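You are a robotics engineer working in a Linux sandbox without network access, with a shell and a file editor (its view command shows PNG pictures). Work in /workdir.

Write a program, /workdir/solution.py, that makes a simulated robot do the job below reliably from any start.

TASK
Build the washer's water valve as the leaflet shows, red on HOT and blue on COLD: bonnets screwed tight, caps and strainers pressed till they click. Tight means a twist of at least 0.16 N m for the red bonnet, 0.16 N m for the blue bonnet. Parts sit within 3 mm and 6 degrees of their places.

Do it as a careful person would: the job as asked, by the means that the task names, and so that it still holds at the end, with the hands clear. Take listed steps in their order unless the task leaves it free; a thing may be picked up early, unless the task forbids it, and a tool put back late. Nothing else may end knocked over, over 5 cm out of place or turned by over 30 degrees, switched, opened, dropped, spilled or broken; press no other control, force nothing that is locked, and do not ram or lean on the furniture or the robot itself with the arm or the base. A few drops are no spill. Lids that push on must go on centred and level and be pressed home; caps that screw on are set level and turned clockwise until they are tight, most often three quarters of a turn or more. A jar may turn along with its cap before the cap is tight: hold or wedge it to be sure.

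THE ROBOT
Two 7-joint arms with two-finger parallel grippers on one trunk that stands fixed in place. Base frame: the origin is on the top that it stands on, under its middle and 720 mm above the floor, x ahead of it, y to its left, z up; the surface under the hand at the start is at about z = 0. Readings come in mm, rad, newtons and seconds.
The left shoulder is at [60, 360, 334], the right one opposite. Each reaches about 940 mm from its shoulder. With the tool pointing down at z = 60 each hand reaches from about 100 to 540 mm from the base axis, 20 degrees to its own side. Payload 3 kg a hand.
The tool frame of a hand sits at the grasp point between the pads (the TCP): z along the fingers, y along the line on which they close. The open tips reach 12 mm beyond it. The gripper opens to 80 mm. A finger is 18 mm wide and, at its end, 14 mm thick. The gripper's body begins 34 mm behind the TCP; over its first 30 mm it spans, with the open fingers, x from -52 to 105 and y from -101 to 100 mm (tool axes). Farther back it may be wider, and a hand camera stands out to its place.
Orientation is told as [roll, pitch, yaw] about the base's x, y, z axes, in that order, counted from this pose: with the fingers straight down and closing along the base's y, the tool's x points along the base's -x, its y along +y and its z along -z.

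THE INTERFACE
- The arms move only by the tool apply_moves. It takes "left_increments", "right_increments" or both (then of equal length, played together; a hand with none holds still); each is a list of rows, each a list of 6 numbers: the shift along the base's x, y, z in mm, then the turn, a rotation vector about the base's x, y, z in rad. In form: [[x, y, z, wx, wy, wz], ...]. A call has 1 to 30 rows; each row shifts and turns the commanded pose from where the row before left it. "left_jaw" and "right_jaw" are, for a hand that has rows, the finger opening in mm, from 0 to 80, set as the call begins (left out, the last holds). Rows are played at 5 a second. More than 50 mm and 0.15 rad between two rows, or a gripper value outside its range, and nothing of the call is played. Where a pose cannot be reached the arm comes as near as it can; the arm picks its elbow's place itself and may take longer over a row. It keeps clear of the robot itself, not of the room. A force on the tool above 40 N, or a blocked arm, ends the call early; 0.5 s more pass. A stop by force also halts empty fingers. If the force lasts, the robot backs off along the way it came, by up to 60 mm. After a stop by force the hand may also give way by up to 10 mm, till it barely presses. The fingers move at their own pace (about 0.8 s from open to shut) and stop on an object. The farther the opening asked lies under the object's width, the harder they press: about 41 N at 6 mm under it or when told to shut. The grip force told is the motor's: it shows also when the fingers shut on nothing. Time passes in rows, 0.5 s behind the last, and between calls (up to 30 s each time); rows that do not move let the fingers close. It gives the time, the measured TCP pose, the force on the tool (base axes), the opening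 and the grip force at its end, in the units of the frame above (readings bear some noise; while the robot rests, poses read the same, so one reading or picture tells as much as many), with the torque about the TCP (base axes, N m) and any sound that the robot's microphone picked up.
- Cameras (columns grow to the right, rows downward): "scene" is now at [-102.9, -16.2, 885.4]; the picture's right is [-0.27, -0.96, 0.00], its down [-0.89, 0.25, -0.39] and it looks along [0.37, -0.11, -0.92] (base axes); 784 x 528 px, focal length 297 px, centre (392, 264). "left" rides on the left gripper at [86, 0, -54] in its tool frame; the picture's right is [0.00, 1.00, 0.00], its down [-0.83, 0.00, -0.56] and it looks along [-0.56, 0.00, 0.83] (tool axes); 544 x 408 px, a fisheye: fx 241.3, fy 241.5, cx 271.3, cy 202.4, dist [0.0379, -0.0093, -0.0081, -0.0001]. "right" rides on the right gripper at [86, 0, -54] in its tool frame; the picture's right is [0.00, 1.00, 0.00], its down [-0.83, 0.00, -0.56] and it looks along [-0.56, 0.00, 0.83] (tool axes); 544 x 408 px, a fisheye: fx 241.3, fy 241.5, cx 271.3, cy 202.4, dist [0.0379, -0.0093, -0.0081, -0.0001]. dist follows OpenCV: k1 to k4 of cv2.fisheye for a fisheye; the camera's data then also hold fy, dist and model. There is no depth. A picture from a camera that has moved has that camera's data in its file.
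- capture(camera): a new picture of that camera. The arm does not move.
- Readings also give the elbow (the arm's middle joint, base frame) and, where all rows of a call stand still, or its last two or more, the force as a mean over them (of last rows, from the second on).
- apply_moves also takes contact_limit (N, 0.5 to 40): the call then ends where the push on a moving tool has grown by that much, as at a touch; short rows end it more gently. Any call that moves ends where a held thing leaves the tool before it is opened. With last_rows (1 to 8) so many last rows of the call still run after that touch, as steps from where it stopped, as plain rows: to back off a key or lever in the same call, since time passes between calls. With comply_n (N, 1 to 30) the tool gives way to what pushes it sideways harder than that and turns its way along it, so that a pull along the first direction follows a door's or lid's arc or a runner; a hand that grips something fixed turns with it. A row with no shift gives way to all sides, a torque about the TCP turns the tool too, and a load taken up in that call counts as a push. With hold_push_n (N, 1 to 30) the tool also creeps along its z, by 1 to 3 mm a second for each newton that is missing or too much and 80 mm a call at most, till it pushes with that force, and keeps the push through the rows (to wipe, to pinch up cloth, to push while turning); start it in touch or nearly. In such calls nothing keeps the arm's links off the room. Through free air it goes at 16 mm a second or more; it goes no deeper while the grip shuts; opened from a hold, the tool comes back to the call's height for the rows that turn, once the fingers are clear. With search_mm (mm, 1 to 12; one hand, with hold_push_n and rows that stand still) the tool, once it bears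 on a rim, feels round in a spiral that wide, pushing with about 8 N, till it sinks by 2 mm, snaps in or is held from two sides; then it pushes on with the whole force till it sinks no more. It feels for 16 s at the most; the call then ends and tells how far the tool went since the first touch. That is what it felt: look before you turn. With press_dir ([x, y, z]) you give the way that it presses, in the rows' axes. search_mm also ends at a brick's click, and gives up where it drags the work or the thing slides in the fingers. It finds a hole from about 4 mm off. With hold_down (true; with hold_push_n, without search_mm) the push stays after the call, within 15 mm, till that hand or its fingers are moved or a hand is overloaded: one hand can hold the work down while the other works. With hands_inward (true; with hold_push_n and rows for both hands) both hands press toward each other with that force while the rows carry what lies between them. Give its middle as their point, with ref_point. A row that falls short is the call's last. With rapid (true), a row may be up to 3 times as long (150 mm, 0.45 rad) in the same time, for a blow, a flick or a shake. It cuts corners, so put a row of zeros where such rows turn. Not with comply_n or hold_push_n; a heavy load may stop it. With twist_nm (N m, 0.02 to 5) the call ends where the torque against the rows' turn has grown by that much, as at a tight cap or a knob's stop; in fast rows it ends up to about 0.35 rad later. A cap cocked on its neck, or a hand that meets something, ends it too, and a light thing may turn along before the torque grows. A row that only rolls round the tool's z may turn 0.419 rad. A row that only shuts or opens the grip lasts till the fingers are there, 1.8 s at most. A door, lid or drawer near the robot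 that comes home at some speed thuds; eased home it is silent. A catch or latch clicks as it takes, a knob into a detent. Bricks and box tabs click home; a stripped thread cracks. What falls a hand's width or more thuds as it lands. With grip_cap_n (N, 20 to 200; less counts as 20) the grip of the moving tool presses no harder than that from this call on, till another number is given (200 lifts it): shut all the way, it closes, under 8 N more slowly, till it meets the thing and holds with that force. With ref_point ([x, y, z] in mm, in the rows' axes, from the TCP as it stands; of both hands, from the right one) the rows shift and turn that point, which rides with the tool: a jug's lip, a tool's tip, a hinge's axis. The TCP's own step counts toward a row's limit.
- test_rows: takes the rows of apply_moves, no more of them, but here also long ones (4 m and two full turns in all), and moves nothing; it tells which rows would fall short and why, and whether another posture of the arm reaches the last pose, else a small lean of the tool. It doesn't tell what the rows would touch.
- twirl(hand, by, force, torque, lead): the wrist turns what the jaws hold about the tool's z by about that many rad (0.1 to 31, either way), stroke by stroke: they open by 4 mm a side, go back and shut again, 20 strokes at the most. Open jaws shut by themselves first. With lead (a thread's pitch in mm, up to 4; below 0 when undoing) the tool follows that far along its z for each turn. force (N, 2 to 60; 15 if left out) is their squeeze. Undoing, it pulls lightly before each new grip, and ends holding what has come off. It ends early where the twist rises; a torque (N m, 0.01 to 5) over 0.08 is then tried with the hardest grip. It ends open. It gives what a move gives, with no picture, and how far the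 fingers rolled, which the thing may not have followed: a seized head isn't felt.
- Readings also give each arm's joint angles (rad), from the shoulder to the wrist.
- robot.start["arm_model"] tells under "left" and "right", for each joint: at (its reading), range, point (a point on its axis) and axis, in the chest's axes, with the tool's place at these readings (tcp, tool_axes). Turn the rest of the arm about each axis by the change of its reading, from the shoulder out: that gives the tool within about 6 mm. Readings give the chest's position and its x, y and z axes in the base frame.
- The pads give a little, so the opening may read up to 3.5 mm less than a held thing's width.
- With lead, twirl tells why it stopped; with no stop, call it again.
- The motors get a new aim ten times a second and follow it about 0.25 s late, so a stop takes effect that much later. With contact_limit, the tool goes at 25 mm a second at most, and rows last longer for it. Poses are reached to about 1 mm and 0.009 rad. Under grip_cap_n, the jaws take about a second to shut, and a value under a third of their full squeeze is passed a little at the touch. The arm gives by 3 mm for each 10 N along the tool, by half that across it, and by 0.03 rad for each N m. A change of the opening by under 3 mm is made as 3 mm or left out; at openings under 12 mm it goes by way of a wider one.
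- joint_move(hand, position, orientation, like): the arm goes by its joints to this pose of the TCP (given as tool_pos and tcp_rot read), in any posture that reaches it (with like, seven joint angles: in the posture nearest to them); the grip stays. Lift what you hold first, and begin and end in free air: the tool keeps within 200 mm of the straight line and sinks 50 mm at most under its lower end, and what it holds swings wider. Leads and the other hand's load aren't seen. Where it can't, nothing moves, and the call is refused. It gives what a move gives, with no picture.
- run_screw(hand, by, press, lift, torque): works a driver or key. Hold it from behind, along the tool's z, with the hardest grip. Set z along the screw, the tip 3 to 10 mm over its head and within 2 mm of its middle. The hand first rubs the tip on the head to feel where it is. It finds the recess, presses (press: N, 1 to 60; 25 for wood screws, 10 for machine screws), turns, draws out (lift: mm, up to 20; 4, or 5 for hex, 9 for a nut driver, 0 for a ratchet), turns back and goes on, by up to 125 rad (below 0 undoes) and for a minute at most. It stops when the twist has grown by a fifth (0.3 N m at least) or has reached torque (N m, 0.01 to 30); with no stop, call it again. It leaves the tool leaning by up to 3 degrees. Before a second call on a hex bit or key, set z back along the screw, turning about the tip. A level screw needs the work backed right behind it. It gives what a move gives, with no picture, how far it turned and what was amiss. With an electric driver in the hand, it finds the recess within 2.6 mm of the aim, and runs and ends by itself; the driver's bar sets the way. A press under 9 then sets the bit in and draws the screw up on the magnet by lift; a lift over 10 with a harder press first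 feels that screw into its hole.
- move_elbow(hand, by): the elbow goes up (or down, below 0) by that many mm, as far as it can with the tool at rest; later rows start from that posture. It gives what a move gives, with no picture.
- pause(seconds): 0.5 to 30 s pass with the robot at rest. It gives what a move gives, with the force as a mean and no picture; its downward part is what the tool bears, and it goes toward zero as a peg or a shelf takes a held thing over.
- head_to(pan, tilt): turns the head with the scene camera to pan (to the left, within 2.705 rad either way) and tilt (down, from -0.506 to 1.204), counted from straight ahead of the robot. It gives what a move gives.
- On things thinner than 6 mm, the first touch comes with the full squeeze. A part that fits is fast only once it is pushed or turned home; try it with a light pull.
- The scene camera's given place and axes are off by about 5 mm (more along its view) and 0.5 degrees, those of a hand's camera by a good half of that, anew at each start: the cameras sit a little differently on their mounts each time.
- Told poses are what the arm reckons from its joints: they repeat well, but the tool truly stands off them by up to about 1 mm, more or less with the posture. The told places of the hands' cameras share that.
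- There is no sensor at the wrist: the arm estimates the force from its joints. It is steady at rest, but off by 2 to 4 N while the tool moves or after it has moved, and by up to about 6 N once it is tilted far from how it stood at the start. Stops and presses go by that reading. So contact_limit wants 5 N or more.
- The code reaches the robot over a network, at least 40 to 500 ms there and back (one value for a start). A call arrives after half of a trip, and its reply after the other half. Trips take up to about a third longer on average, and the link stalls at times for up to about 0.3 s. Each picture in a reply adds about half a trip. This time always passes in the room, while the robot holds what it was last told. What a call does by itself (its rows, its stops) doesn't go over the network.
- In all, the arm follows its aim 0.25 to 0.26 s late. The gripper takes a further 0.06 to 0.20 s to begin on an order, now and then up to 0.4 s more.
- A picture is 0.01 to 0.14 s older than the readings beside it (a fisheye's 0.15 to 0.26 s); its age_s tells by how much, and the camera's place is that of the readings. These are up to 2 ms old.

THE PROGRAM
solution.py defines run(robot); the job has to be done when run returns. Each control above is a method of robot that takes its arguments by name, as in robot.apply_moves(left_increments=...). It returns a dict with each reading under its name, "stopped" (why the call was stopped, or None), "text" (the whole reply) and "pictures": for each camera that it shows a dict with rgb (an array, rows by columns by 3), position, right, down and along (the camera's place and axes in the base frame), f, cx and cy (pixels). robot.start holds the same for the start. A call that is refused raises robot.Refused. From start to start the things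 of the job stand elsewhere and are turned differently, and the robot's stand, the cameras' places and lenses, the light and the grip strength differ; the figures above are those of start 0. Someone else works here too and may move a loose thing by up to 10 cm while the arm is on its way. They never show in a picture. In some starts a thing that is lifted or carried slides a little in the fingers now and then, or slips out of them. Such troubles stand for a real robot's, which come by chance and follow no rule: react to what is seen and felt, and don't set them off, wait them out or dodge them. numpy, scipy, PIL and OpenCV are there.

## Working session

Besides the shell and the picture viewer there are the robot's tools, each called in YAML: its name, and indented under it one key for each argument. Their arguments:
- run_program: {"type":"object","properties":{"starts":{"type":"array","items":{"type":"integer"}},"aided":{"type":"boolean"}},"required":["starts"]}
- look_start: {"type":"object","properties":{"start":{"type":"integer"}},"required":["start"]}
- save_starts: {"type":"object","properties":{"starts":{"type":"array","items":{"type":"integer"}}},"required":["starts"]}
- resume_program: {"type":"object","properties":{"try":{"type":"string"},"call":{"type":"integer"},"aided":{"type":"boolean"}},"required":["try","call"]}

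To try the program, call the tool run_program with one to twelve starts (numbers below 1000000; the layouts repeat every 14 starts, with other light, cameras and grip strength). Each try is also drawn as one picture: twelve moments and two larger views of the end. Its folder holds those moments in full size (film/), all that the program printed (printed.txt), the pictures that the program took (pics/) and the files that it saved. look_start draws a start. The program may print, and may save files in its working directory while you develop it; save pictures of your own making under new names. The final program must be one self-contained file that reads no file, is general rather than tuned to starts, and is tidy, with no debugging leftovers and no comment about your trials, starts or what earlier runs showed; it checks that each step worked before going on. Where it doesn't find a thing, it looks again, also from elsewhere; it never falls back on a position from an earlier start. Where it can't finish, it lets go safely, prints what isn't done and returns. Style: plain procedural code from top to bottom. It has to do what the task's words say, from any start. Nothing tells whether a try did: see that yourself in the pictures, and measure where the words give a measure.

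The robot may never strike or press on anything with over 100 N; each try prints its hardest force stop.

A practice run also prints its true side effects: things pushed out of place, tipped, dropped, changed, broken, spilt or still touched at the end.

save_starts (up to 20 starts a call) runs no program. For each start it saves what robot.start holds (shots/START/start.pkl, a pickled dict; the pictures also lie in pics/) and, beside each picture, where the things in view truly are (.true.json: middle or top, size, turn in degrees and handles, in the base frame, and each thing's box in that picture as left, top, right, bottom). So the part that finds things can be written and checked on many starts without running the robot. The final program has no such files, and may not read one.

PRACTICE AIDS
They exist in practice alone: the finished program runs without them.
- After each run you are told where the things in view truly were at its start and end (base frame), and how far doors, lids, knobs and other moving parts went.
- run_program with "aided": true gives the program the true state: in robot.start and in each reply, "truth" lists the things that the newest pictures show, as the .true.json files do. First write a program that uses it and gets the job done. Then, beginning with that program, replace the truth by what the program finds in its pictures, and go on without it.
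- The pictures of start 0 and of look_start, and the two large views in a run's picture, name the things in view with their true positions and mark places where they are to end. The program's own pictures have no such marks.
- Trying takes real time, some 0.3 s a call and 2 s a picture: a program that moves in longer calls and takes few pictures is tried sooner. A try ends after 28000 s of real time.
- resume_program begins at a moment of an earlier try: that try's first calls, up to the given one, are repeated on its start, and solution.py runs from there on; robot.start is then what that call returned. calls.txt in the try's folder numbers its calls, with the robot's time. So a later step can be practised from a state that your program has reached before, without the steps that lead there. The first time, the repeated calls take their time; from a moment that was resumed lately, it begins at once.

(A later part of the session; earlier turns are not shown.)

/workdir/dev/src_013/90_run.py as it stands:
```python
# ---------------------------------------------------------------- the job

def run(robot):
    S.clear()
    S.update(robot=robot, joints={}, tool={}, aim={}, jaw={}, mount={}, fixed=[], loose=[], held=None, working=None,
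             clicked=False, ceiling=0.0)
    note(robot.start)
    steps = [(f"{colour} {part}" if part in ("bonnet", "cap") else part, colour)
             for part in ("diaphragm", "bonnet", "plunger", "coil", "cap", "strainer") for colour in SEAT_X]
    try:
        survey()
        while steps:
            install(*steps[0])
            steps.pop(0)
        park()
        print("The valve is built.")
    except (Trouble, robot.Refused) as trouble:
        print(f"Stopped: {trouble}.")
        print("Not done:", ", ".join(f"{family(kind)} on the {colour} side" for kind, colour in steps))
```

```bash
cd /workdir; cat src/60_find.py src/65_world.py
```

```text
# ---------------------------------------------------------------- finding things

COLOURS = {  # light, warmth and green as counted from the table's, and how much each of them varies
    "table": ((-0.15, 0.02, 0), (0.45, 0.1, 0.06)), "black": ((-1.15, 0.28, 0), (0.75, 0.24, 0.09)),
    "cream": ((0.3, 0.43, 0.02), (0.45, 0.14, 0.06)), "white": ((0.35, 0.31, 0), (0.45, 0.14, 0.06)),
    "steel": ((0, 0.28, 0), (0.6, 0.16, 0.08)), "gauze": ((-0.4, 0.1, 0), (0.45, 0.16, 0.06)),
    "plate": ((0.1, 0.28, 0), (0.5, 0.1, 0.06)), "paper": ((0, 0.38, 0), (1.0, 0.25, 0.12)),
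    "bore": ((-0.5, 0.52, 0.03), (0.7, 0.16, 0.06)), "wood": ((0, 0.92, 0.08), (0.7, 0.26, 0.09)),
    "yellow": ((-0.35, 1.1, 0.31), (0.7, 0.55, 0.18)), "red": ((-0.5, 1.25, -0.45), (1.25, 0.7, 0.28)),
    "blue": ((-0.6, -0.75, -0.09), (1.4, 0.5, 0.15))}
RESTS = {  # the tilts at which a thing can rest on the table
    "diaphragm": (0, 2.15), "bonnet": (0, 1.87), "plunger": (0, np.pi / 2), "coil": (0, np.pi / 2),
    "cap": (0, np.pi / 2), "strainer": (0, 1.27, 2.09), "holder": (0,), "valve": (0,), "leaflet": (0,)}
PARTS = ("diaphragm", "red bonnet", "blue bonnet", "plunger", "coil", "red cap", "blue cap", "strainer", "holder")


def likeness(colour, name):
    mean, spread = np.array(COLOURS[name], np.float32)
    return np.exp(-0.5 * ((((colour - mean) / spread) ** 2).sum(-1)) ** 2 / 2)


def find_table(view):
    """Keeps the table's pose and half size, and the wall along its far side."""
    warmth = view["colour"][..., 1]
    blue = ((warmth > -0.12) & (warmth < 0.15) & (view["colour"][..., 0] > -0.8) & ~view["hidden"]).astype(np.uint8)
    _, labels, stats, _ = cv2.connectedComponentsWithStats(cv2.morphologyEx(blue, cv2.MORPH_OPEN, np.ones((7, 7))))
    large = 1 + np.flatnonzero(stats[1:, 4] > 0.08 * stats[1:, 4].max())
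    points = on_level(view, view["pixels"][np.isin(labels, large)])[:, :2]
    middle, size, angle = cv2.minAreaRect(points.astype(np.float32))
    yaw = np.radians(angle) + np.pi / 2 * (size[0] < size[1])
    yaw += np.pi * (np.dot(middle, (-np.sin(yaw), np.cos(yaw))) < 0)
    S["table"], S["table_half"] = pose((*middle, 0), yaw * UP), np.array([max(size), min(size)]) / 2
    S["wall"] = np.r_[S["table"][:3, 1], S["table"][:3, 1] @ S["table"][:3, 3] + S["table_half"][1] + 10]


def on_table(points, inset):
    return (np.abs(apply(np.linalg.inv(S["table"]), points)[..., :2]) < S["table_half"] - inset).all(-1)


def table_grid(step, inset):
    x, y = (np.linspace(-half, half, int(2 * half / step) + 1) for half in S["table_half"] - inset)
    return apply(S["table"], np.dstack(np.meshgrid(x, y, [0.0])).reshape(-1, 3))


def covered(view, shape, spare):
    """The pixels that a shape covers, if it is grown by spare."""
    depth, _ = cast(grown(shape, spare), view["pose"][:3, 3], view["rays"])
    return cv2.resize((depth < np.inf).astype(np.uint8), view["hidden"].shape[::-1]) > 0


def clear_pixels(view, shape):
    """The pixels that look steeply at the table, past the robot and the given shape."""
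    ground = on_level(view, view["pixels"])
    steep = unit(view["pose"][:3, 3] - ground)[..., 2] > 0.33
    return steep & on_table(ground, 14) & ~view["hidden"] & ~covered(view, shape, view["blur"])


def make_patch(view, clear, middle, half, cell):
    """A square of the picture around a point, turned to face the camera; its cells are measured at that point."""
    eye = view["pose"][:3, 3]
    across = unit(np.cross(view["pose"][:3, 1], middle - eye))
    steps = cell * np.arange(-int(half / cell), int(half / cell) + 1)
    points = middle + np.dstack(np.meshgrid(steps, steps)) @ np.array([across, np.cross(unit(middle - eye), across)])
    pixels = project(view, points)
    colour, seen = sample(view["colour"], pixels), sample(clear.astype(np.float32), pixels)
    return {"middle": middle, "points": points, "cell": cell, "eye": eye, "colour": colour, "seen": seen,
            "table": likeness(colour, "table"), "gains": {}}


def gain_of(patch, names):
    """For each cell of a patch: how much better one of the named colours explains it than the table does."""
    if names not in patch["gains"]:
        like = np.max([likeness(patch["colour"], name) for name in names.split(" or ")], 0)
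        patch["gains"][names] = patch["seen"] * (1.1 * like - patch["table"] - 0.1)
    return patch["gains"][names]


def slid(thing, eye, point):
    """The thing moved along the table till its heart lies on the line from the eye through a point."""
    heart = heart_of(thing)
    goal = eye + (point - eye) * (heart[2] - eye[2]) / min(point[2] - eye[2], -1)
    return {"kind": thing["kind"], "pose": shifted(thing["pose"], (goal - heart) * (1, 1, 0))}


def match(patch, thing, reach, hiding=()):
    """Shifts a thing by up to reach from the patch's middle, to where it explains the picture best."""
    eye, n = patch["eye"], int(reach / patch["cell"])
    inner = np.s_[n:len(patch["seen"]) - n]
    shape = shape_of(slid(thing, eye, patch["middle"]))
    _, piece = cast(shape + shapes_of(hiding), eye, unit(patch["points"][inner, inner] - eye))
    piece[piece >= len(shape)] = -1
    names = np.array([p[3] for p in shape] + ["none"])[piece]
    gain = sum(cv2.matchTemplate(gain_of(patch, name), (names == name).astype(np.float32), cv2.TM_CCORR)
               for name in {p[3] for p in shape})
    i, j = np.unravel_index(gain.argmax(), gain.shape)
    seen, table = (patch[key][i:i + len(piece), j:j + len(piece)] for key in ("seen", "table"))
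    inside = piece >= 0
    rim = ~inside & (cv2.dilate(inside.astype(np.uint8), np.ones((3, 3)), iterations=int(9 / patch["cell"]) + 1) > 0)
    thing = slid(thing, eye, patch["points"][i + len(piece) // 2, j + len(piece) // 2])
    away = eye - heart_of(thing)
    return dict(thing, gain=gain[i, j] * (patch["cell"] / np.linalg.norm(patch["middle"] - eye)) ** 2,  # a solid angle
                fit=gain[i, j] / (seen[inside].sum() + 1),  # from -1 on bare table to 1 where all colours agree
                seen=seen[inside].sum() / (inside.sum() + 1),
                free=(seen * table)[rim].sum() / (rim.sum() + 1),  # the share of its outline that borders on table
                error=0.01 * (away @ away) / away[2] + 40 * (1 - seen[rim].sum() / max(rim.sum(), 1)))


def polished(view, clear, thing, size):
    """A thing turned and shifted in ever smaller steps to explain the picture best."""
    for turn in (0.26, 0.26, 0.13, 0.06) if has_heading(thing) else (0, 0):
        patch = make_patch(view, clear, heart_of(thing), 1.6 * size, size / 28)
        thing = max((match(patch, dict(thing, pose=pose(turn=by * UP) @ thing["pose"]), 0.2 * size)
                     for by in {0, -turn, turn}), key=lambda thing: thing["gain"])
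    return thing


def best_thing(view, clear, seed, kinds, size):
    """The thing of about this size that explains the picture near a seed best."""
    patch = make_patch(view, clear, seed, 2 * size, size / 24)
    tried = []
    for kind in kinds:
        shown = max(np.maximum(gain_of(patch, piece[3]), 0).sum() for piece in SHAPES[kind][:2]) * patch["cell"] ** 2
        for tilt in RESTS[family(kind)] if shown > 30 or kind == "strainer" else ():
            things = [{"kind": kind, "pose": rest_pose(kind, seed, k * np.pi / 6, tilt)} for k in range(12)]
            found = [match(patch, thing, 0.6 * size) for thing in things[:12 if has_heading(things[0]) else 1]]
            tried.append(max(found, key=lambda thing: thing["gain"]))
    refined = [polished(view, clear, thing, size) for thing in sorted(tried, key=lambda thing: -thing["gain"])[:4]]
    return max(refined, key=lambda thing: thing["gain"] * (1 if is_upright(thing) else 0.9), default=None)


def match_at(view, clear, thing, reach, hiding=()):
    """How well a thing explains the picture within reach of where it is thought to be."""
    return match(make_patch(view, clear, heart_of(thing), 60 + reach, 1.3), thing, reach, hiding)


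def gains_along(patch, shape):
    """For each cell of a patch: the distance to a shape, and the gain of the colour that it shows there."""
    depth, piece = cast(shape, patch["eye"], unit(patch["points"] - patch["eye"]))
    gains = np.array([gain_of(patch, name) for name in [p[3] for p in shape] + ["table"]])
    return depth, np.take_along_axis(gains, piece[None], 0)[0]


def backdrop(view, middle):
    """A patch round a point, with what the valve and the table would show there."""
    patch = make_patch(view, ~view["hidden"], middle, 50, 0.7)
    patch["behind"] = gains_along(patch, shapes_of(S["fixed"]))
    return patch


def evidence(patch, thing):
    """For each cell that a part covers: how much better the part explains it than the backdrop does."""
    (depth, gain), (far, without) = gains_along(patch, shape_of(thing)), patch["behind"]
    return (gain - without)[depth < far]


def best_fit(view, thing, starts, spread, frame, others=()):
    """Fits a part from several starting poses; gives the fit that agrees best with edges, colours and belief."""
    patch = backdrop(view, heart_of(thing))
    scale, fits = np.abs(evidence(patch, thing)).sum() + 1, []
    for start in starts:
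        T, share = fit_thing(view, dict(thing, pose=start), spread, (4, 4, 3, 2, 2), frame, others)
        fits.append(dict(thing, pose=T, share=share))
    return max(fits, key=lambda fit: fit["share"] + evidence(patch, fit).sum() / scale
               - 0.02 * np.linalg.norm(heart_of(fit) - heart_of(thing)))


def spun(T, turns):
    return [T @ pose(turn=turn * UP) for turn in turns]


def plungers_in(view, clear, holder):
    """The plungers that stand in the holder's holes; only a hand's camera can tell."""
    if view["camera"] not in HANDS:
        return []
    holder["pose"], _ = fit_thing(view, holder, [3, 3, 0.1, 1e-3, 1e-3, 0.06], (5, 3, 2), holder["pose"])
    plungers = [{"kind": "plunger", "pose": holder["pose"] @ pose(hole)} for hole in HOLDER_HOLES]
    found = [dict(match_at(view, clear, plunger, 4, [holder]), **plunger) for plunger in plungers]
    return [plunger for plunger in found if plunger["fit"] > 0.15 and plunger["seen"] > 0.5]


def is_plain(thing):
    """Whether a match can be believed; pale parts look like bits of the robot, so they have to stand free."""
    least_free = {"plunger": 0.7, "strainer": 0.5, "diaphragm": 0.4}.get(thing["kind"], 0.15)
    return thing["fit"] > 0.3 and thing["seen"] > 0.35 and thing["free"] > least_free


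def find_things(view, clear, kinds, size, middle, reach):
    """The things of these kinds within reach of a place, the plainest first."""
    clear, things = clear.copy(), []
    steps = np.arange(-reach, reach, size / 10)
    grid = np.dstack(np.meshgrid(middle[0] + steps, middle[1] + steps, [size / 3]))
    pixels = project(view, grid)
    left = sample(clear * (1 - likeness(view["colour"], "table")), pixels)
    for _ in range(30):
        heat = cv2.GaussianBlur(left, (0, 0), 1.6)
        if heat.max() < 0.25:
            break
        seed = grid.reshape(-1, 3)[heat.argmax()]
        thing = best_thing(view, clear, seed, kinds, size)
        if thing and is_plain(thing):
            group = [thing] + (plungers_in(view, clear, thing) if thing["kind"] == "holder" else [])
            things += group
            clear &= ~covered(view, shapes_of(group), view["blur"] / 2)
            left = left * sample(clear.astype(np.float32), pixels)
            if left.flat[heat.argmax()] < 0.1:
                continue
        left = left * (np.linalg.norm(grid - seed, axis=2) > 0.4 * size)
    return things


# ---------------------------------------------------------------- keeping track of the things

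def look(camera):
    note(S["robot"].pause(seconds=0.5))
    return make_view(camera, S["robot"].capture(camera=camera)["pictures"][camera])


def apart(a, b):
    return np.linalg.norm((middle_of(a) - middle_of(b))[:2])


def is_gone(view, clear, thing):
    """Whether the picture shows bare table where a thing was."""
    best = match_at(view, clear, thing, min(thing["error"], 12))
    return best["seen"] > 0.9 and best["fit"] < -0.5


def is_same(old, new):
    """Whether a new sighting stands for an older one; a holder also stands for the plungers that were in it."""
    if new["kind"] == "holder" and old["kind"] == "plunger":
        return is_upright(old) and apart(old, new) < 45
    if "holder" in (old["kind"], new["kind"]):
        return old["kind"] == new["kind"] and apart(old, new) < 70
    return apart(old, new) < 16 + min(old["error"] + new["error"], 16)


def loose_pixels(view):
    """The pixels that may show loose things."""
    return clear_pixels(view, shapes_of(S["fixed"]) + grown(shape_of(S["leaflet"]), 7) + held_shape())


def update_things(view, middle, reach):
    """Brings the list of loose things in line with a picture, within reach of a place; gives what it shows."""
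    clear = loose_pixels(view)
    kinds = [kind for kind in PARTS if sum(t["kind"] == kind for t in S["fixed"]) < (1 if " " in kind else 2)]
    seen = find_things(view, clear, kinds, 42, middle, reach)
    things = [old for old in S["loose"] if not is_gone(view, clear, old)]
    for new in seen:
        rivals = [old for old in things if is_same(old, new)]
        if all(new["error"] < old["error"] + 2 for old in rivals if (old["kind"], new["kind"]) != ("plunger", "holder")):
            things = [old for old in things if not any(old is rival for rival in rivals)] + [new]
    S["loose"] = things
    return seen


def look_around(hand, reach=170):
    """A picture from the hand, and the things that it shows near the fingers."""
    view = look(hand)
    return view, update_things(view, S["tool"][hand][:3, 3] + 40 * S["tool"][hand][:3, 2], reach)


def go_to_rest(hand):
    if not any(travel(hand, S["rest"][hand]) for _ in range(3)):
        raise Trouble(f"the {hand} arm finds no way to its resting place")


def park():
    if S["working"]:
        go_to_rest(S["working"])
    S["working"] = None


def approach(hand, tool, posture):
    """Goes to the posture above a tool pose, and tells whether it got there; if not, that pose is barred."""
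    if S["working"] != hand:
        park()
    S["working"] = hand
    there = travel(hand, posture)
    if not there:
        S["barred"].append((hand, tool))
    return there


def go_above(hands, tools, jaw=80, height=1):
    """Takes one of the empty hands that high above the handiest of some poses; gives that pose, or None."""
    for hand in sorted(hands, key=lambda hand: hand != S["working"]):
        for _ in range(3):
            found = best_approaches(hand, surroundings(hand), tools, jaw, height, near_posture(hand), 1)
            if not found:
                break
            if approach(hand, *found[0][1:]):
                return found[0][1]
    return None


def find_stage(view):
    """Finds the table, the leaflet and the valve in a scene picture; tells whether all are there."""
    find_table(view)
    known = []
    for kind, size in (("leaflet", 330), ("valve", 120)):
        found = find_things(view, clear_pixels(view, shapes_of(known)), [kind], size, S["table"][:3, 3], 750)
        found = [thing for thing in found if thing["fit"] > 0.5]
        if not found:
            return False
        known.append(max(found, key=lambda thing: thing["gain"]))
    leaflet, valve = known
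    leaflet["pose"], _ = fit_thing(view, leaflet, [8, 8, 0.1, 1e-3, 1e-3, 0.04], (4, 3, 2), leaflet["pose"])
    S.update(leaflet=leaflet, fixed=[valve], middle=valve["pose"][:3, 3])
    return True


def calibrate_hand(hand):
    """Looks at the valve from several sides to learn the camera's true place; gives the pictures and the valve."""
    valve, views = S["fixed"][0]["pose"], []
    for turn in (0, 0.8):
        for yaw in turn + np.arange(4) * np.pi / 2:
            tools = [valve @ pose((0, -25, 0)) @ tool_pose((0, 0, 125), yaw, lean) @ pose((-25, 0, 0))
                     for lean in (0, 0.25, -0.25, 0.4)]
            if go_above([hand], tools) is not None:
                views.append(look(hand))
        if len(views) < 2:
            continue
        seen = [best_thing(view, clear_pixels(view, shape_of(S["leaflet"])), valve[:3, 3], ["valve"], 90) for view in views]
        offsets = [np.r_[t["pose"][:3, 3] - valve[:3, 3], turn_between(valve, t["pose"])] for t in seen if t]
        mount, fitted, share = calibrate(views, nudged(valve, np.median(offsets or [np.zeros(6)], 0)))
        if share > 0.6:
            S["mount"][hand] = mount
            return [dict(view, pose=view["told"] @ mount) for view in views], fitted
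    raise Trouble(f"the {hand} camera does not make out the valve")


def survey():
    """Finds all things, parks the arms and calibrates the cameras on the valve."""
    first = make_view("scene", S["robot"].start["pictures"]["scene"])
    for pan in (0, 0.4, -0.4, None):
        if find_stage(first):
            break
        if pan is None:
            raise Trouble("the valve or the leaflet is not to be seen")
        note(S["robot"].head_to(pan=pan, tilt=1.15))
        first = look("scene")
    S["builder"] = "left" if S["middle"][1] < 0 else "right"
    S["rest"] = {hand: resting_posture(hand) for hand in HANDS}
    for hand in HANDS:
        slide(hand, shifted(S["tool"][hand], max(355 - S["tool"][hand][2, 3], 0) * UP), jaw=80)
    for hand in (other(S["builder"]), S["builder"]):
        go_to_rest(hand)
    second = look("scene")
    find_stage(second)
    views, _ = calibrate_hand(other(S["builder"]))
    more, valve = calibrate_hand(S["builder"])
    shift = valve[:3, 3] - S["middle"]
    S["mount"]["scene"] = np.linalg.inv(second["told"]) @ shifted(second["told"], shift)
    S["fixed"][0]["pose"], S["middle"] = valve, valve[:3, 3]
    S["leaflet"]["pose"], S["table"] = shifted(S["leaflet"]["pose"], shift), shifted(S["table"], shift)
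    for view in (first, second):
        update_things(dict(view, pose=shifted(view["pose"], shift)), S["table"][:3, 3], 750)
    for view in views + more:
        update_things(view, S["middle"], 330)


def known(kind):
    """The loose things of a kind, the surest and nearest first."""
    things = [thing for thing in S["loose"] if thing["kind"] == kind]
    return sorted(things, key=lambda t: np.linalg.norm(middle_of(t) - S["middle"]) + 10 * t["error"] - 500 * t["fit"])


def look_at(spot):
    if go_above(HANDS, [tool_pose((spot[0], spot[1], 150), yaw) for yaw in SPINS[::2]]) is not None:
        look_around(S["working"], 260)


def search(kind):
    """Looks for a part: at likely places, then with the scene camera, then from above all over the table."""
    likely = [thing for thing in S["loose"] if (thing["kind"] == "holder" and kind == "plunger")
              or (thing["kind"] in ("strainer", "diaphragm") and thing["error"] > 8 and thing["fit"] < 0.7)]
    for thing in likely:
        if not known(kind):
            look_at(middle_of(thing))
    if not known(kind):
        park()
        update_things(look("scene"), S["table"][:3, 3], 750)
    for spot in sorted(table_grid(190, 110), key=lambda spot: np.linalg.norm(spot - S["middle"])):
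        if not known(kind):
            look_at(spot)
    if not known(kind):
        raise Trouble(f"no {kind} is to be found")
```

```bash
cd /workdir; cat src/70_choose.py src/80_handle.py
```

```text
# ---------------------------------------------------------------- choosing grips and places

GRIPS = {  # how high a part is held when it stands and when it lies, and the jaws' opening round it
    "diaphragm": (20.5, 14, 30), "bonnet": (42, 43, 36), "plunger": (53, 47, 30),
    "coil": (32, 22, 54), "cap": (22, 17, 46), "strainer": (28.5, 23, 32)}
SITES = {  # a part's place along y and its height when home; how far above that it hovers, enters, comes to rest
    "diaphragm": (0, 43, 33, 7, 0), "bonnet": (0, 42, 42, 13, 7), "plunger": (0, 61, 57, 41, 9),
    "coil": (0, 58, 72, 56, 0), "cap": (0, 93, 39, 21, 1.5), "strainer": (INLET_Y, 28, 47, 13, 1.5)}
SPINS = np.radians(np.arange(0, 360, 15))
LEANS = (0, 0.25, -0.25, 0.45, -0.45, 0.65, 0.8)
LIFT = 76.0


def opening(kind, in_hand):
    """How wide the jaws open round a part that lies so in the tool's frame."""
    across_ring = family(kind) == "bonnet" and np.linalg.inv(in_hand)[2, 3] < 20 and abs(in_hand[1, 2]) < 0.5
    return 62 if across_ring else GRIPS[family(kind)][2]


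def fitters(kind):
    """The hands that may fit a part; only the builder, the farther arm, has room to screw."""
    return [S["builder"], other(S["builder"])][:1 if family(kind) == "bonnet" else 2]


def tip_depth(lean):
    """How far the fingers' lowest corner lies under the tool's point."""
    return 12 * np.cos(lean) + 9 * abs(np.sin(lean))


def grips_on(thing, leans, along=None):
    """The tool poses in which the fingers hold a part across its axis."""
    T, (standing, lying, _) = thing["pose"], GRIPS[family(thing["kind"])]
    if is_upright(thing):
        yaws = SPINS[np.abs(np.sin(SPINS)) > 0.8] if thing["kind"] == "coil" else SPINS
        return [T @ tool_pose((0, 0, standing - 12 + tip_depth(lean)), yaw, lean) for lean in leans for yaw in yaws]
    x, y, z = apply(T, (0, 0, along or lying))
    return [tool_pose((x, y, max(z, tip_depth(lean) + 2.5)), heading(T) + yaw, lean)
            for lean in leans for yaw in (0, np.pi)]


def pinches_on(thing):
    """The tool poses in which the fingers pinch the top of a lying bonnet's ring."""
    return [thing["pose"] @ pose((0, 0, 9), lean * UP) @ pose((-22, 0, 0), (0, np.pi / 2, 0)) @ pose(turn=yaw * UP)
            for lean in (0, 0.35, -0.35, 0.6, -0.6) for yaw in (np.pi / 2, -np.pi / 2)]


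def reaching_grips_on(thing):
    """Grips at the steepest slants and with the fingers' very ends, for a part in a tight corner."""
    return [shifted(tool, up * UP - 5 * unit(tool[:3, 2] * (1, 1, 0)))
            for tool in grips_on(thing, (-0.45, -0.6, 0.8, 0.95)) for up in (0, 3)]


def is_barred(hand, tool):
    return any(np.linalg.norm((tool - barred)[:3, 3]) < 30 and np.linalg.norm(turn_between(tool, barred)) < 0.3
               for barred_hand, barred in S["barred"] if barred_hand == hand)


def best_approaches(hand, around, tools, jaw, height, near, enough=3):
    """(cost, tool pose, posture that high above it) for some of the poses that the hand can come straight down to."""
    balls = carried(np.array(tools), hand_balls(jaw))
    spare = hand_spare(around, balls)
    for z in np.linspace(0, height, 4)[1:]:
        if (spare > 0).any():
            spare[spare > 0] = np.minimum(spare[spare > 0], hand_spare(around, balls[spare > 0] + (0, 0, z, 0)))
    here = link_poses(hand, near)[0, 8]
    turns = np.array([np.linalg.norm(turn_between(here, tool)) for tool in tools])
    leans = np.arccos(np.minimum([-tool[2, 2] for tool in tools], 1))
    guess = 0.1 * turns + 2 * (leans - leans.min()) + 0.08 * np.maximum(8 - spare, 0)
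    found = []
    for k in np.argsort(guess):
        if spare[k] > 0 and len(found) < enough and not is_barred(hand, tools[k]):
            best = best_posture(hand, around, [shifted(tools[k], height * UP), tools[k]], near)
            if best:
                found.append((guess[k] + best[0], tools[k], best[1]))
    return sorted(found, key=lambda f: f[0])


def near_posture(hand):
    return S["joints"][hand] if S["working"] == hand else S["rest"][hand]


def picks(hand, thing, tools, ignore, enough=3):
    if not tools:
        return []
    jaw = opening(thing["kind"], np.linalg.inv(tools[0]) @ thing["pose"])
    return best_approaches(hand, surroundings(hand, ignore), tools, jaw, LIFT, near_posture(hand), enough)


def is_in_view(kind, in_hand):
    """Whether the hand's camera can tell how a part is turned; for a coil it has to face the terminals."""
    return kind != "coil" or in_hand[0, 1] > 0


def ways_home(hand, in_hand, enough):
    """The approaches that bring the part in work home, as the hand holds it."""
    kind, home = S["home"]["kind"], S["home"]["pose"]
    steepest = {"plunger": 0.89, "bonnet": 0.08}.get(family(kind), 0.2)
    if hand not in fitters(kind) or -in_hand[2, 2] < np.cos(steepest) or not is_in_view(kind, in_hand):
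        return []
    tools = [T @ np.linalg.inv(in_hand) for T in spun(home, [0] if kind == "coil" else SPINS)]
    return best_approaches(hand, surroundings(hand), tools, opening(kind, in_hand), SITES[family(kind)][2],
                           near_posture(hand), enough)


def can_fit(hand, in_hand):
    key = hand, tuple(in_hand[:3, 1 if S["home"]["kind"] == "coil" else 2:3].round(2).flat)
    if key not in S["can fit"]:
        S["can fit"][key] = bool(ways_home(hand, in_hand, 1))
    return S["can fit"][key]


def fitting_picks(hand, thing, ignore, enough=3):
    """Picks that lead straight home; a plunger, which stands badly on the table, may be held at a slant."""
    for lean in LEANS + (0.88,) if thing["kind"] == "plunger" else [0]:
        tools = [tool for tool in grips_on(thing, [lean]) if can_fit(hand, np.linalg.inv(tool) @ thing["pose"])]
        found = picks(hand, thing, tools, ignore, enough)
        if found:
            return found
    return []


def righted(thing, tool):
    """How nearly upright a grip can set a lying part down: the tilt that is left."""
    lean, tilt = np.arcsin(tool[2, 0]), tilt_of(thing)
    facing = np.cos(heading(tool) - heading(thing["pose"])) > 0
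    return max(tilt - (lean + 0.8 if facing else 1.1 - lean), 0.0)


def righting_picks(hand, thing, ignore, enough=3):
    """Picks after which a lying part can be stood up."""
    if is_upright(thing) or thing["kind"] == "plunger":
        return []
    tools = [tool for tool in grips_on(thing, (0.8, 0.7, -0.5, -0.4)) if righted(thing, tool) < 0.38]
    return picks(hand, thing, tools, ignore, enough)


def can_go_on(hand, thing, ignore):
    return any(fitting_picks(h, thing, ignore, 1) or righting_picks(h, thing, ignore, 1)
               for h in dict.fromkeys([hand, S["builder"]]))


def free_spots(thing):
    """Places on the table with room for a part, the best first."""
    spots = table_grid(32, 65)
    spots = spots[np.linalg.norm(spots - S["middle"], axis=1) < 420]
    balls = np.c_[spots + 15 * UP, np.full(len(spots), 30)][:, None]
    around = surroundings(S["builder"], [thing])
    gap = np.min([shape_gap(balls, around["shape"]), room_gap(balls) - 25, ball_gap(balls, around["robot"]) - 20], 0)
    cost = (np.linalg.norm(spots - S["middle"], axis=1) - 5 * gap
            + 0.3 * np.linalg.norm(spots - thing["pose"][:3, 3], axis=1))
    return [spots[k] for k in np.argsort(cost) if gap[k] > 10]


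def best_put(hand, thing, in_hand, tilt, near):
    """(tool pose, posture above it, the part's pose afterwards) to set a part down for its next step, or None."""
    kind, around, jaw = thing["kind"], surroundings(hand, [thing]), opening(thing["kind"], in_hand)
    settled = 0.0 if tilt < 0.4 else tilt
    best, least = None, np.inf
    for rank, spot in enumerate(free_spots(thing)[:100]):
        if least < 1.2 + 0.04 * rank:
            break
        after = {"kind": kind, "pose": rest_pose(kind, spot, 0, settled)}
        if not has_heading(after) and not can_go_on(hand, after, [thing]):
            continue
        tools = [rest_pose(kind, spot, yaw, tilt) @ np.linalg.inv(in_hand) for yaw in SPINS]
        for cost, tool, posture in best_approaches(hand, around, tools, jaw, LIFT, near, 8 if settled else 4):
            after = {"kind": kind, "pose": rest_pose(kind, spot, heading(tool @ in_hand), settled)}
            if cost + 0.02 * rank < least and can_go_on(hand, after, [thing]):
                best, least = (tool, posture, after["pose"]), cost + 0.02 * rank
    return best


def turn_round(plunger):
    """Swaps the ends of a lying plunger, which are alike."""
    plunger["pose"] = rest_pose("plunger", middle_of(plunger), heading(plunger["pose"]) + np.pi, np.pi / 2)


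def next_step(thing):
    """(hand, tool pose, posture above it, tilt at which to set the part down or None to fit it), or None."""
    hands = sorted(HANDS, key=lambda hand: hand != S["builder"])
    two_ended = thing["kind"] == "plunger" and not is_upright(thing)
    for hand in hands:
        for _ in range(2 if two_ended else 1):
            for _, tool, posture in fitting_picks(hand, thing, [thing]):
                return hand, tool, posture, None
            if two_ended:
                turn_round(thing)
        for _, tool, posture in righting_picks(hand, thing, [thing]):
            if best_put(hand, thing, np.linalg.inv(tool) @ thing["pose"], righted(thing, tool), posture):
                return hand, tool, posture, righted(thing, tool)
    choices = [grips_on(thing, leans) for leans in (LEANS[:3], LEANS[3:])]
    if family(thing["kind"]) == "bonnet" and not is_upright(thing):
        choices += [pinches_on(thing), grips_on(thing, LEANS, 9)]
    for tools in choices + [reaching_grips_on(thing)]:
        for hand in hands:
            for _, tool, posture in picks(hand, thing, tools, [thing]):
                if best_put(hand, thing, np.linalg.inv(tool) @ thing["pose"], tilt_of(thing), posture):
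                    return hand, tool, posture, tilt_of(thing)
    return None


# ---------------------------------------------------------------- taking parts and setting them down

def forget(thing):
    S["loose"] = [t for t in S["loose"] if t is not thing]


def has_room(around, tool, jaw):
    """Whether the hand can still come straight down to a pose, now that the things around it are seen afresh."""
    balls = carried(np.array([shifted(tool, z * UP) for z in (0, 20, 40)]), hand_balls(jaw))
    return shape_gap(balls, around["shape"]).min() > 0.5


def lower(hand, tool, beyond):
    """Goes gently down till the hand touches something, or is that far under a pose; gives the height left."""
    way = S["tool"][hand][2, 3] - tool[2, 3] + beyond
    if way > 0.5:
        slide(hand, shifted(aim_of(hand), -way * UP), step=2.5, contact_limit=6)
    return S["tool"][hand][2, 3] - tool[2, 3]


def sharpened(view, thing):
    """A loose part laid onto the picture's edges, with the share of its edges that is found."""
    spread = [2, 2, 0.2, 1e-3, 1e-3, 0.08 if has_heading(thing) else 1e-3]
    others = [t for t in S["fixed"] + S["loose"] if t["kind"] != thing["kind"] or apart(t, thing) > 30]
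    turns = (0, -0.1, 0.1, -0.2, 0.2) if thing["kind"] == "coil" and is_upright(thing) else [0]
    return best_fit(view, thing, spun(thing["pose"], turns), spread, pose(heart_of(thing)), others)


def look_closely(hand, thing):
    """A part as the hand's camera shows it now, or None; its former pose is tried along with the fresh sighting."""
    view, seen = look_around(hand)
    rivals = [new for new in seen if new["kind"] == thing["kind"] and apart(new, thing) < 45]
    again = polished(view, loose_pixels(view), thing, 42)
    if is_plain(again) and thing["kind"] != "plunger":
        rivals.append(again)
    now = max((sharpened(view, rival) for rival in rivals), key=lambda t: t["share"] * t["gain"], default=None)
    if now is None and thing["kind"] == "plunger":  # its steel may mirror the table, and show by its edges alone
        now = next((t for t in [sharpened(view, thing)] if t["share"] > 0.55), None)
    forget(thing)
    if now:
        S["loose"] = [old for old in S["loose"] if not is_same(old, now)] + [now]
        if not has_heading(now):
            now["pose"] = pose(now["pose"][:3, 3], heading(thing["pose"]) * UP)
        elif now["kind"] == "plunger" and now["pose"][:3, 2] @ thing["pose"][:3, 2] < -0.5:
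            turn_round(now)
    return now


def grip(hand, thing, tool):
    """Comes straight down on a part and shuts the fingers on it."""
    kind, in_hand = thing["kind"], np.linalg.inv(tool) @ thing["pose"]
    set_jaw(hand, opening(kind, in_hand))
    slide(hand, shifted(tool, 45 * UP))
    slide(hand, tool, contact_limit=8)
    arrived = miss(hand, tool) < 3
    if arrived:
        set_jaw(hand, 0)
    if not 14 < opening(kind, in_hand) - S["jaw"][hand] < 27:
        set_jaw(hand, opening(kind, in_hand))
        S["barred"].append((hand, tool))
        raise Trouble(f"the fingers do not feel the {kind} where it was seen" if arrived
                      else f"the hand is stopped on its way down to the {kind}")
    forget(thing)
    S["held"] = {"kind": kind, "pose": in_hand, "tilt": tilt_of(thing)}


def pick(hand, thing, tool, posture):
    """Looks at a part from above, grips it and lifts it; tells False if things no longer stand as planned."""
    now = look_closely(hand, thing) if approach(hand, tool, posture) else None
    if now is None or apart(now, thing) > 14 or np.linalg.norm(turn_between(thing["pose"], now["pose"])) > 0.3:
        return False
    in_hand = np.linalg.inv(tool) @ thing["pose"]
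    tool = now["pose"] @ np.linalg.inv(in_hand)
    if not has_room(surroundings(hand, [now]), tool, opening(now["kind"], in_hand)):
        return False
    grip(hand, now, tool)
    rise(hand)
    return True


def measure_hold(hand, view):
    """Brings the held part's pose in the hand up to date; it may have slid down between the fingers."""
    check_hold(hand)
    tool, held = S["tool"][hand], S["held"]
    before = dict(held, pose=tool @ held["pose"])
    starts = [shifted(before["pose"], -drop * UP) for drop in np.arange(0, 10, 1.5)]
    after = best_fit(view, before, starts, [0.5, 0.6, 1, 0.005, 0.02, 1e-3], tool)
    held["pose"] = np.linalg.inv(tool) @ after["pose"]


def let_go(hand):
    """Opens the fingers, and lifts them clear."""
    check_hold(hand)
    set_jaw(hand, opening(S["held"]["kind"], S["held"]["pose"]))
    S["held"] = None
    rise(hand)
    set_jaw(hand, 80)


def put(hand, tilt):
    """Sets the held part down on a free place of the table, at this tilt."""
    held, kind = S["held"], S["held"]["kind"]
    for _ in range(5):
        plan = best_put(hand, dict(held, pose=S["tool"][hand] @ held["pose"]), held["pose"], tilt, S["joints"][hand])
        if plan is None:
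            break
        tool, posture, settled = plan
        place = tool @ held["pose"]
        if not approach(hand, tool, posture):
            continue
        measure_hold(hand, look_around(hand)[0])
        tool, around = place @ np.linalg.inv(held["pose"]), surroundings(hand)
        load = carried(tool[None], load_balls(hand))
        if has_room(around, tool, opening(kind, held["pose"])) and shape_gap(load, around["shape"]) > 5:
            slide(hand, shifted(tool, 14 * UP))
            if lower(hand, tool, 6) > 9:
                S["barred"].append((hand, tool))
                rise(hand)
                continue
            let_go(hand)
            S["loose"].append({"kind": kind, "pose": settled, "error": 12.0, "fit": 1.0})
            look_around(hand)
            return
    raise Trouble(f"there is no place to set the {kind} down")


def first_step(kind):
    for thing in known(kind):
        step = next_step(thing)
        if step:
            return thing, step
    S["loose"], S["barred"] = [thing for thing in S["loose"] if thing["kind"] != kind], []
    raise Trouble(f"no hand can get at the {kind}")


def fetch(kind):
    """Brings a part into a hand that can fit it, by way of the table and the other hand where needed."""
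    for _ in range(14):
        if not known(kind):
            search(kind)
        thing, (hand, tool, posture, tilt) = first_step(kind)
        if pick(hand, thing, tool, posture):
            if tilt is None:
                return
            put(hand, tilt)
    raise Trouble(f"the {kind} does not come to hand")
```

```bash
cd /workdir; cat src/85_fit.py src/90_run.py dev/trace.py dev/replay.py dev/show.py dev/ed.py
```

```text
# ---------------------------------------------------------------- fitting parts to the valve

TIGHT = 0.22  # N m, with a margin over the 0.16 asked for
PITCH = 2.0


def bring_above(hand, attempt):
    """Carries the held part over its site and looks at both; gives the tool's pose for the part being home."""
    held, valve = S["held"], S["fixed"][0]["pose"]
    for _ in range(4):
        found = ways_home(hand, held["pose"], 3 + attempt)
        if not found:
            break
        _, tool, posture = found[attempt % len(found)]
        if approach(hand, tool, posture):
            place, view = np.linalg.inv(valve) @ tool @ held["pose"], look(hand)
            measure_hold(hand, view)
            return fit_valve(view, valve) @ place @ np.linalg.inv(held["pose"])
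    put(hand, held["tilt"])
    raise Trouble(f"the hand has no room to fit the {held['kind']} as it holds it")


def insert(hand, kind, tool):
    """Lowers the held part till it rests in its site, feeling round where it meets a rim."""
    _, _, _, entry, rest = SITES[family(kind)]
    slide(hand, shifted(tool, (entry + 5) * UP))
    for _ in range(3):
        left = lower(hand, tool, 3)
        check_hold(hand)
        if left < rest + 2.5:
            return
        play(hand, np.zeros((5, 6)), hold_push_n=8, search_mm=4, press_dir=[0, 0, -1])
    raise Trouble(f"the {kind} does not go in")


def press(hand, kind):
    for force in (12, 18, 24, 30):
        if not S["clicked"]:
            play(hand, np.zeros((8, 6)), hold_push_n=force, press_dir=[0, 0, -1])
    if not S["clicked"]:
        raise Trouble(f"the {kind} does not click")


def screw(hand, kind):
    """Turns the bonnet till the twist shows it tight; one that binds early is taken off again."""
    turned = 0.0
    for _ in range(4):
        reply = note(S["robot"].twirl(hand=hand, by=12, force=30, torque=TIGHT, lead=PITCH))
        turned += reply["fingers rolled"]
        if reply["stopped"]:
            break
    if turned > 12 and "twist" in str(reply["stopped"]):
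        return
    note(S["robot"].twirl(hand=hand, by=-min(turned + 3, 30), force=40, lead=-PITCH))
    set_jaw(hand, 0)
    raise Trouble(f"the {kind} does not screw down")


def seen_on_site(view):
    """The part in work as a picture shows it on its site, or None."""
    home = S["home"]
    patch = backdrop(view, heart_of(home))
    heights = range(0, min(SITES[family(home["kind"])][3], 21) + 1, 3)
    _, thing = max(((z, dict(home, pose=shifted(home["pose"], z * UP))) for z in heights),
                   key=lambda guess: evidence(patch, guess[1]).sum() * (1 - 0.02 * guess[0]))
    if home["kind"] == "coil":
        thing = max((dict(home, pose=T) for T in spun(thing["pose"], SPINS)), key=lambda t: evidence(patch, t).sum())
        starts = spun(thing["pose"], np.linspace(-0.21, 0.21, 7))
        thing = best_fit(view, thing, starts, [1, 1, 1, 1e-3, 1e-3, 0.1], thing["pose"], S["fixed"])
    gains = evidence(patch, thing)
    return thing if gains.sum() > -0.15 * np.abs(gains).sum() else None


def look_at_site():
    """Looks at the site of the part in work, for a coil from the terminals' side; gives the part there, or None."""
    kind, T = S["home"]["kind"], S["home"]["pose"]
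    tools = [tool for tool in grips_on(S["home"], [0]) if is_in_view(kind, np.linalg.inv(tool) @ T)]
    if go_above(fitters(kind), tools, 40, SITES[family(kind)][2]) is None:
        raise Trouble(f"no hand gets above the place for the {kind}")
    return seen_on_site(look(S["working"]))


def fit_part(attempt):
    """Takes the held part home, and makes sure of it: by the twist, by the click, or else by a look."""
    hand, kind = S["working"], S["held"]["kind"]
    tool = bring_above(hand, attempt)
    S["clicked"] = False
    insert(hand, kind, tool)
    if family(kind) == "bonnet":
        screw(hand, kind)
    if family(kind) in ("cap", "strainer"):
        press(hand, kind)
    let_go(hand)
    if kind in ("diaphragm", "plunger", "coil"):
        thing = look_at_site()
        if thing is None or abs(turn_between(thing["pose"], S["home"]["pose"])[2]) > 0.055:
            raise Trouble(f"the {kind} does not sit right")


def recover():
    """Lifts the hand clear after a mishap; an empty hand looks around, and takes up a part that lies on the site."""
    hand = S["working"]
    if hand:
        rise(hand)
    if hand is None or S["held"]:
        return
    set_jaw(hand, 80)
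    look_around(hand, 300)
    thing = look_at_site()
    if thing:
        kind = thing["kind"]
        tools = [tool for tool in grips_on(thing, [0]) if can_fit(S["working"], np.linalg.inv(tool) @ thing["pose"])]
        tool = go_above([S["working"]], tools or grips_on(thing, [0]), opening(kind, DOWN), LIFT)
        if tool is None:
            raise Trouble(f"no hand can get at the {kind} on the valve")
        grip(S["working"], thing, tool)
        rise(S["working"])


def install(kind, colour):
    y, z = SITES[family(kind)][:2]
    S["home"] = {"kind": kind, "pose": S["fixed"][0]["pose"] @ pose((SEAT_X[colour], y, z))}
    for attempt in range(10):
        S["can fit"] = {}
        try:
            if attempt:
                recover()
            if S["held"] is None:
                fetch(kind)
            fit_part(attempt)
            S["fixed"].append(S["home"])
            return
        except Trouble as trouble:
            print(f"{trouble}; trying again")
    raise Trouble(f"the {kind} could not be fitted")


# ---------------------------------------------------------------- the job

def withdraw():
    """Puts down what a hand still holds, and takes the arm out of the way."""
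    hand, S["barred"] = S["working"], []
    if hand:
        rise(hand)
        if S["held"]:
            put(hand, S["held"]["tilt"])
        set_jaw(hand, 80)
        park()


def run(robot):
    S.clear()
    S.update(robot=robot, joints={}, tool={}, aim={}, jaw={}, mount={}, fixed=[], loose=[], held=None, working=None,
             clicked=False, ceiling=0.0, barred=[], came={hand: [] for hand in HANDS})
    note(robot.start)
    steps = [(f"{colour} {part}" if part in ("bonnet", "cap") else part, colour)
             for part in ("diaphragm", "bonnet", "plunger", "coil", "cap", "strainer") for colour in SEAT_X]
    try:
        survey()
        while steps:
            install(*steps[0])
            steps.pop(0)
        print("The valve is built.")
    except (Trouble, robot.Refused) as trouble:
        print(f"Stopped: {trouble}.")
        print("Not done:", ", ".join(f"{family(kind)} on the {colour} side" for kind, colour in steps))
    try:
        withdraw()
    except (Trouble, robot.Refused) as trouble:
        print(f"The hands are not put away: {trouble}.")


# ======== development logging only
import pickle, time, traceback
np.set_printoptions(precision=1,suppress=True,linewidth=250)
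_N={'black diaphragm':'diaphragm','steel plunger':'plunger','solenoid coil':'coil','red coil cap':'red cap','blue coil cap':'blue cap','inlet strainer':'strainer','plunger holder':'holder'}
_D={'truth':[],'clock':0,'calls':0,'looks':[]}
_f=open('log.txt','w')
def _log(*a): print(f"[{_D['calls']:3d} {_D['clock']:4.0f}s]",*a,file=_f,flush=True)
def _true(kind,p):
    c=[t for t in _D['truth'] if _N.get(t['name'],t['name'])==kind]
    if not c: return 'no truth'
    t=min(c,key=lambda t:np.linalg.norm(np.array(t['centre'])-p)); m=np.array(t['centre'],float)
    if kind=='coil': m=m-6.5*(pose(turn=np.radians(t['yaw'])*UP)@pose(turn=(0,np.radians(t['tilt']),0)))[:3,1]
    return f"true-est {m-p} tilt {t['tilt']} yaw {t['yaw']}"
class _Spy:
    def __init__(s,r): s.r=r; s.start=r.start; s.Refused=r.Refused
    def __getattr__(s,name):
        def call(**k):
            try: r=getattr(s.r,name)(**k)
            except s.Refused as e: _log('REFUSED',name,e,np.round(k.get('like',0),2).tolist()); raise
            if _D['clock']>1700: raise SystemExit
            _D['calls']+=1; _D['clock']=r.get('clock',_D['clock'])
            if name=='capture':
                tr=r.get('truth',[]); _D['truth']=tr.get('things',tr) if isinstance(tr,dict) else tr
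                import copy; _D['looks'].append(copy.deepcopy(dict({x:S.get(x) for x in S if x!='robot'},camera=k['camera'],call=_D['calls'],truth=_D['truth'])))
            h=k.get('hand') or ('left' if 'left_increments' in k else 'right' if 'right_increments' in k else None)
            st=str(r.get('stopped'))
            if h and (name=='twirl' or 'hold_push_n' in k or r.get('heard') or (st!='None' and 'as much as was asked' not in st)):
                _log('    ',name,{a:b for a,b in k.items() if 'increments' not in a and a not in('like','orientation','position','hand','press_dir')},np.array(r[h+'_tool_pos']),'F',r[h+'_ft_force'],'w',r[h+'_grip_width'],st.split(';')[0][-90:],{a:b for a,b in r.items() if not a.startswith(('left_','right_','chest','head','text','clock','stopped','pictures','truth'))})
            return r
        return call
def _wrap(name,before=None,after=None):
    f=globals()[name]
    def g(*a,**k):
        t0=time.process_time(); b=before(*a) if before else None
        r=f(*a,**k)
        if after: after(r,b,time.process_time()-t0,*a)
        return r
    globals()[name]=g
def _fit(t,b,dt,view,thing,st,sp,fr,*a):
    T=t['pose']
    _log('    fit',thing['kind'],'moved',(T[:3,3]-thing['pose'][:3,3])@fr[:3,:3],np.degrees(turn_between(thing['pose'],T)@fr[:3,:3]),f"share {t['share']:.2f}",_true(t['kind'],middle_of(t)),f"est yaw {np.degrees(heading(T)):.0f} tilt {np.degrees(tilt_of(t)):.0f}")
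_wrap('best_fit',None,_fit)
_wrap('fit_valve',None,lambda r,b,dt,v,V:_log('    valve',r[:3,3]-V[:3,3],np.degrees(turn_between(V,r))))
_wrap('seen_on_site',None,lambda r,b,dt,v:_log('    on site',r and (r['pose']-S['home']['pose'])[:3,3],_true(S['home']['kind'],middle_of(S['home']))))
_wrap('travel',None,lambda r,b,dt,h,q:r or _log('TRAVEL FAILED',h,q.round(2).tolist(),'at',S['joints'][h].round(2).tolist(),f'cpu {dt:.0f}'))
_wrap('calibrate',None,lambda r,b,dt,v,V:_log('calibrate',len(v),r[0][:3,3],r[1][:3,3],f'{np.degrees(heading(r[1])):.2f} {r[2]:.2f}'))
_wrap('survey',None,lambda r,b,dt:_log('survey',f'{dt:.0f}s',[(t['kind'],middle_of(t)[:2].round().tolist(),round(t['error'])) for t in S['loose']]))
_wrap('pick',lambda h,t,tool,q:_log('  pick',t['kind'],h,tool[:3,3],f'lean {np.arcsin(tool[2,0]):.2f} tilt {tilt_of(t):.2f}'),lambda r,b,dt,h,*a:_log('  picked' if r else '  NOT AS PLANNED','w',S['jaw'][h]))
_wrap('put',lambda h,tilt:_log('  put',h,f'{tilt:.2f}'),lambda r,b,dt,h,*a:_log('  was put',S['tool'][h][:3,3],f'cpu {dt:.0f}s'))
_wrap('lower',None,lambda r,b,dt,h,tool,by:_log('    lower',S['tool'][h][:3,3]-tool[:3,3]))
_wrap('search',lambda k:_log('SEARCH',k))
_wrap('recover',lambda *a:_log('RECOVER'))
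_wrap('install',lambda *a:_log('install',*a))
_wrap('fit_part',lambda *a:_log('  fit_part',S['working'],'(helper)'*(S['working']!=S['builder']),*a))
_print=print
def print(*a,**k):
    _print(*a,**k)
    if 'file' not in k: _log('PRINT',*a)
_run=run
def run(robot):
    try: _run(_Spy(robot))
    except SystemExit: _log('TOO LONG')
    except Exception: _log(traceback.format_exc()); raise
    finally: _log('end cpu',time.process_time()); pickle.dump(_D['looks'],open('looks.pkl','wb'))
exec(open('dev/data.py').read())
exec(open('dev/t7.py').read().split("if __name__")[0].split('\n',1)[1])
import functools,copy
@functools.lru_cache(None)
def looks(run): return pickle.load(open(glob.glob(f'runs/{run}*')[0]+'/looks.pkl','rb'))
def replay(run,call,exact=False):
    L=[l for l in looks(run) if l['call']<=call][-1]; d=glob.glob(f'runs/{run}*')[0]
    S.clear(); S.update(copy.deepcopy(L)); k=[i for i,l in enumerate(looks(run)) if l is L][0]
    p=[p for p in sorted(glob.glob(d+'/pics/*.png')) if '/000_' not in p][k]
    return make_view(L['camera'],loadpic(p))
def true_things():
    out=[]
    for t in S['truth']:
        k,T=true_pose(t)
        if k in PARTS: out.append(dict(kind=k,pose=T))
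    return out
def edges_of(v,t,others=()):
    e=moved_edges(t['pose'],shape_edges(SHAPES[t['kind']],apply(np.linalg.inv(t['pose']),v['pose'][:3,3]))); return e[in_sight(v,e[:,:3],shapes_of([t,*others]))]
def std_clear(view):
    leaflet = [(T, half + 7, is_round, colour) for T, half, is_round, colour in shape_of(S["leaflet"])]
    return clear_pixels(view, shapes_of(S["fixed"]) + leaflet + held_shape())
exec(open('dev/replay.py').read())
# usage: show.py run:call ...   draws what find_things sees
ims=[];lab=[]
for a in sys.argv[1:]:
    run,call=a.split(':'); v=replay(run,int(call)); clear=std_clear(v); T=S['tool'].get(v['camera'])
    F=find_things(v,clear,PARTS,42,*((T[:3,3]+40*T[:3,2],200) if T is not None else (S['table'][:3,3],750)))
    im=(255*(bgr(v)/255.)**.8*(.6+.4*clear[...,None])).astype(np.uint8)
    for f in F:
        outline(im,covered(v,shape_of(f),0),(0,255,0)); cv2.putText(im,f"{f['kind']} {f['fit']:.2f}",tuple(project(v,middle_of(f)).astype(int)),0,.4,(0,255,255),1)
    ims.append(im); lab.append(a)
mont(ims,min(3,len(ims)),'a.png',lab)
def sub(p,a,b):
    s=open(p).read(); assert a in s,(p,a); open(p,'w').write(s.replace(a,b))
def between(p,a,b,new):
    s=open(p).read(); i=s.index(a); j=s.index(b,i) if b else len(s); open(p,'w').write(s[:i]+new+s[j:])
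```

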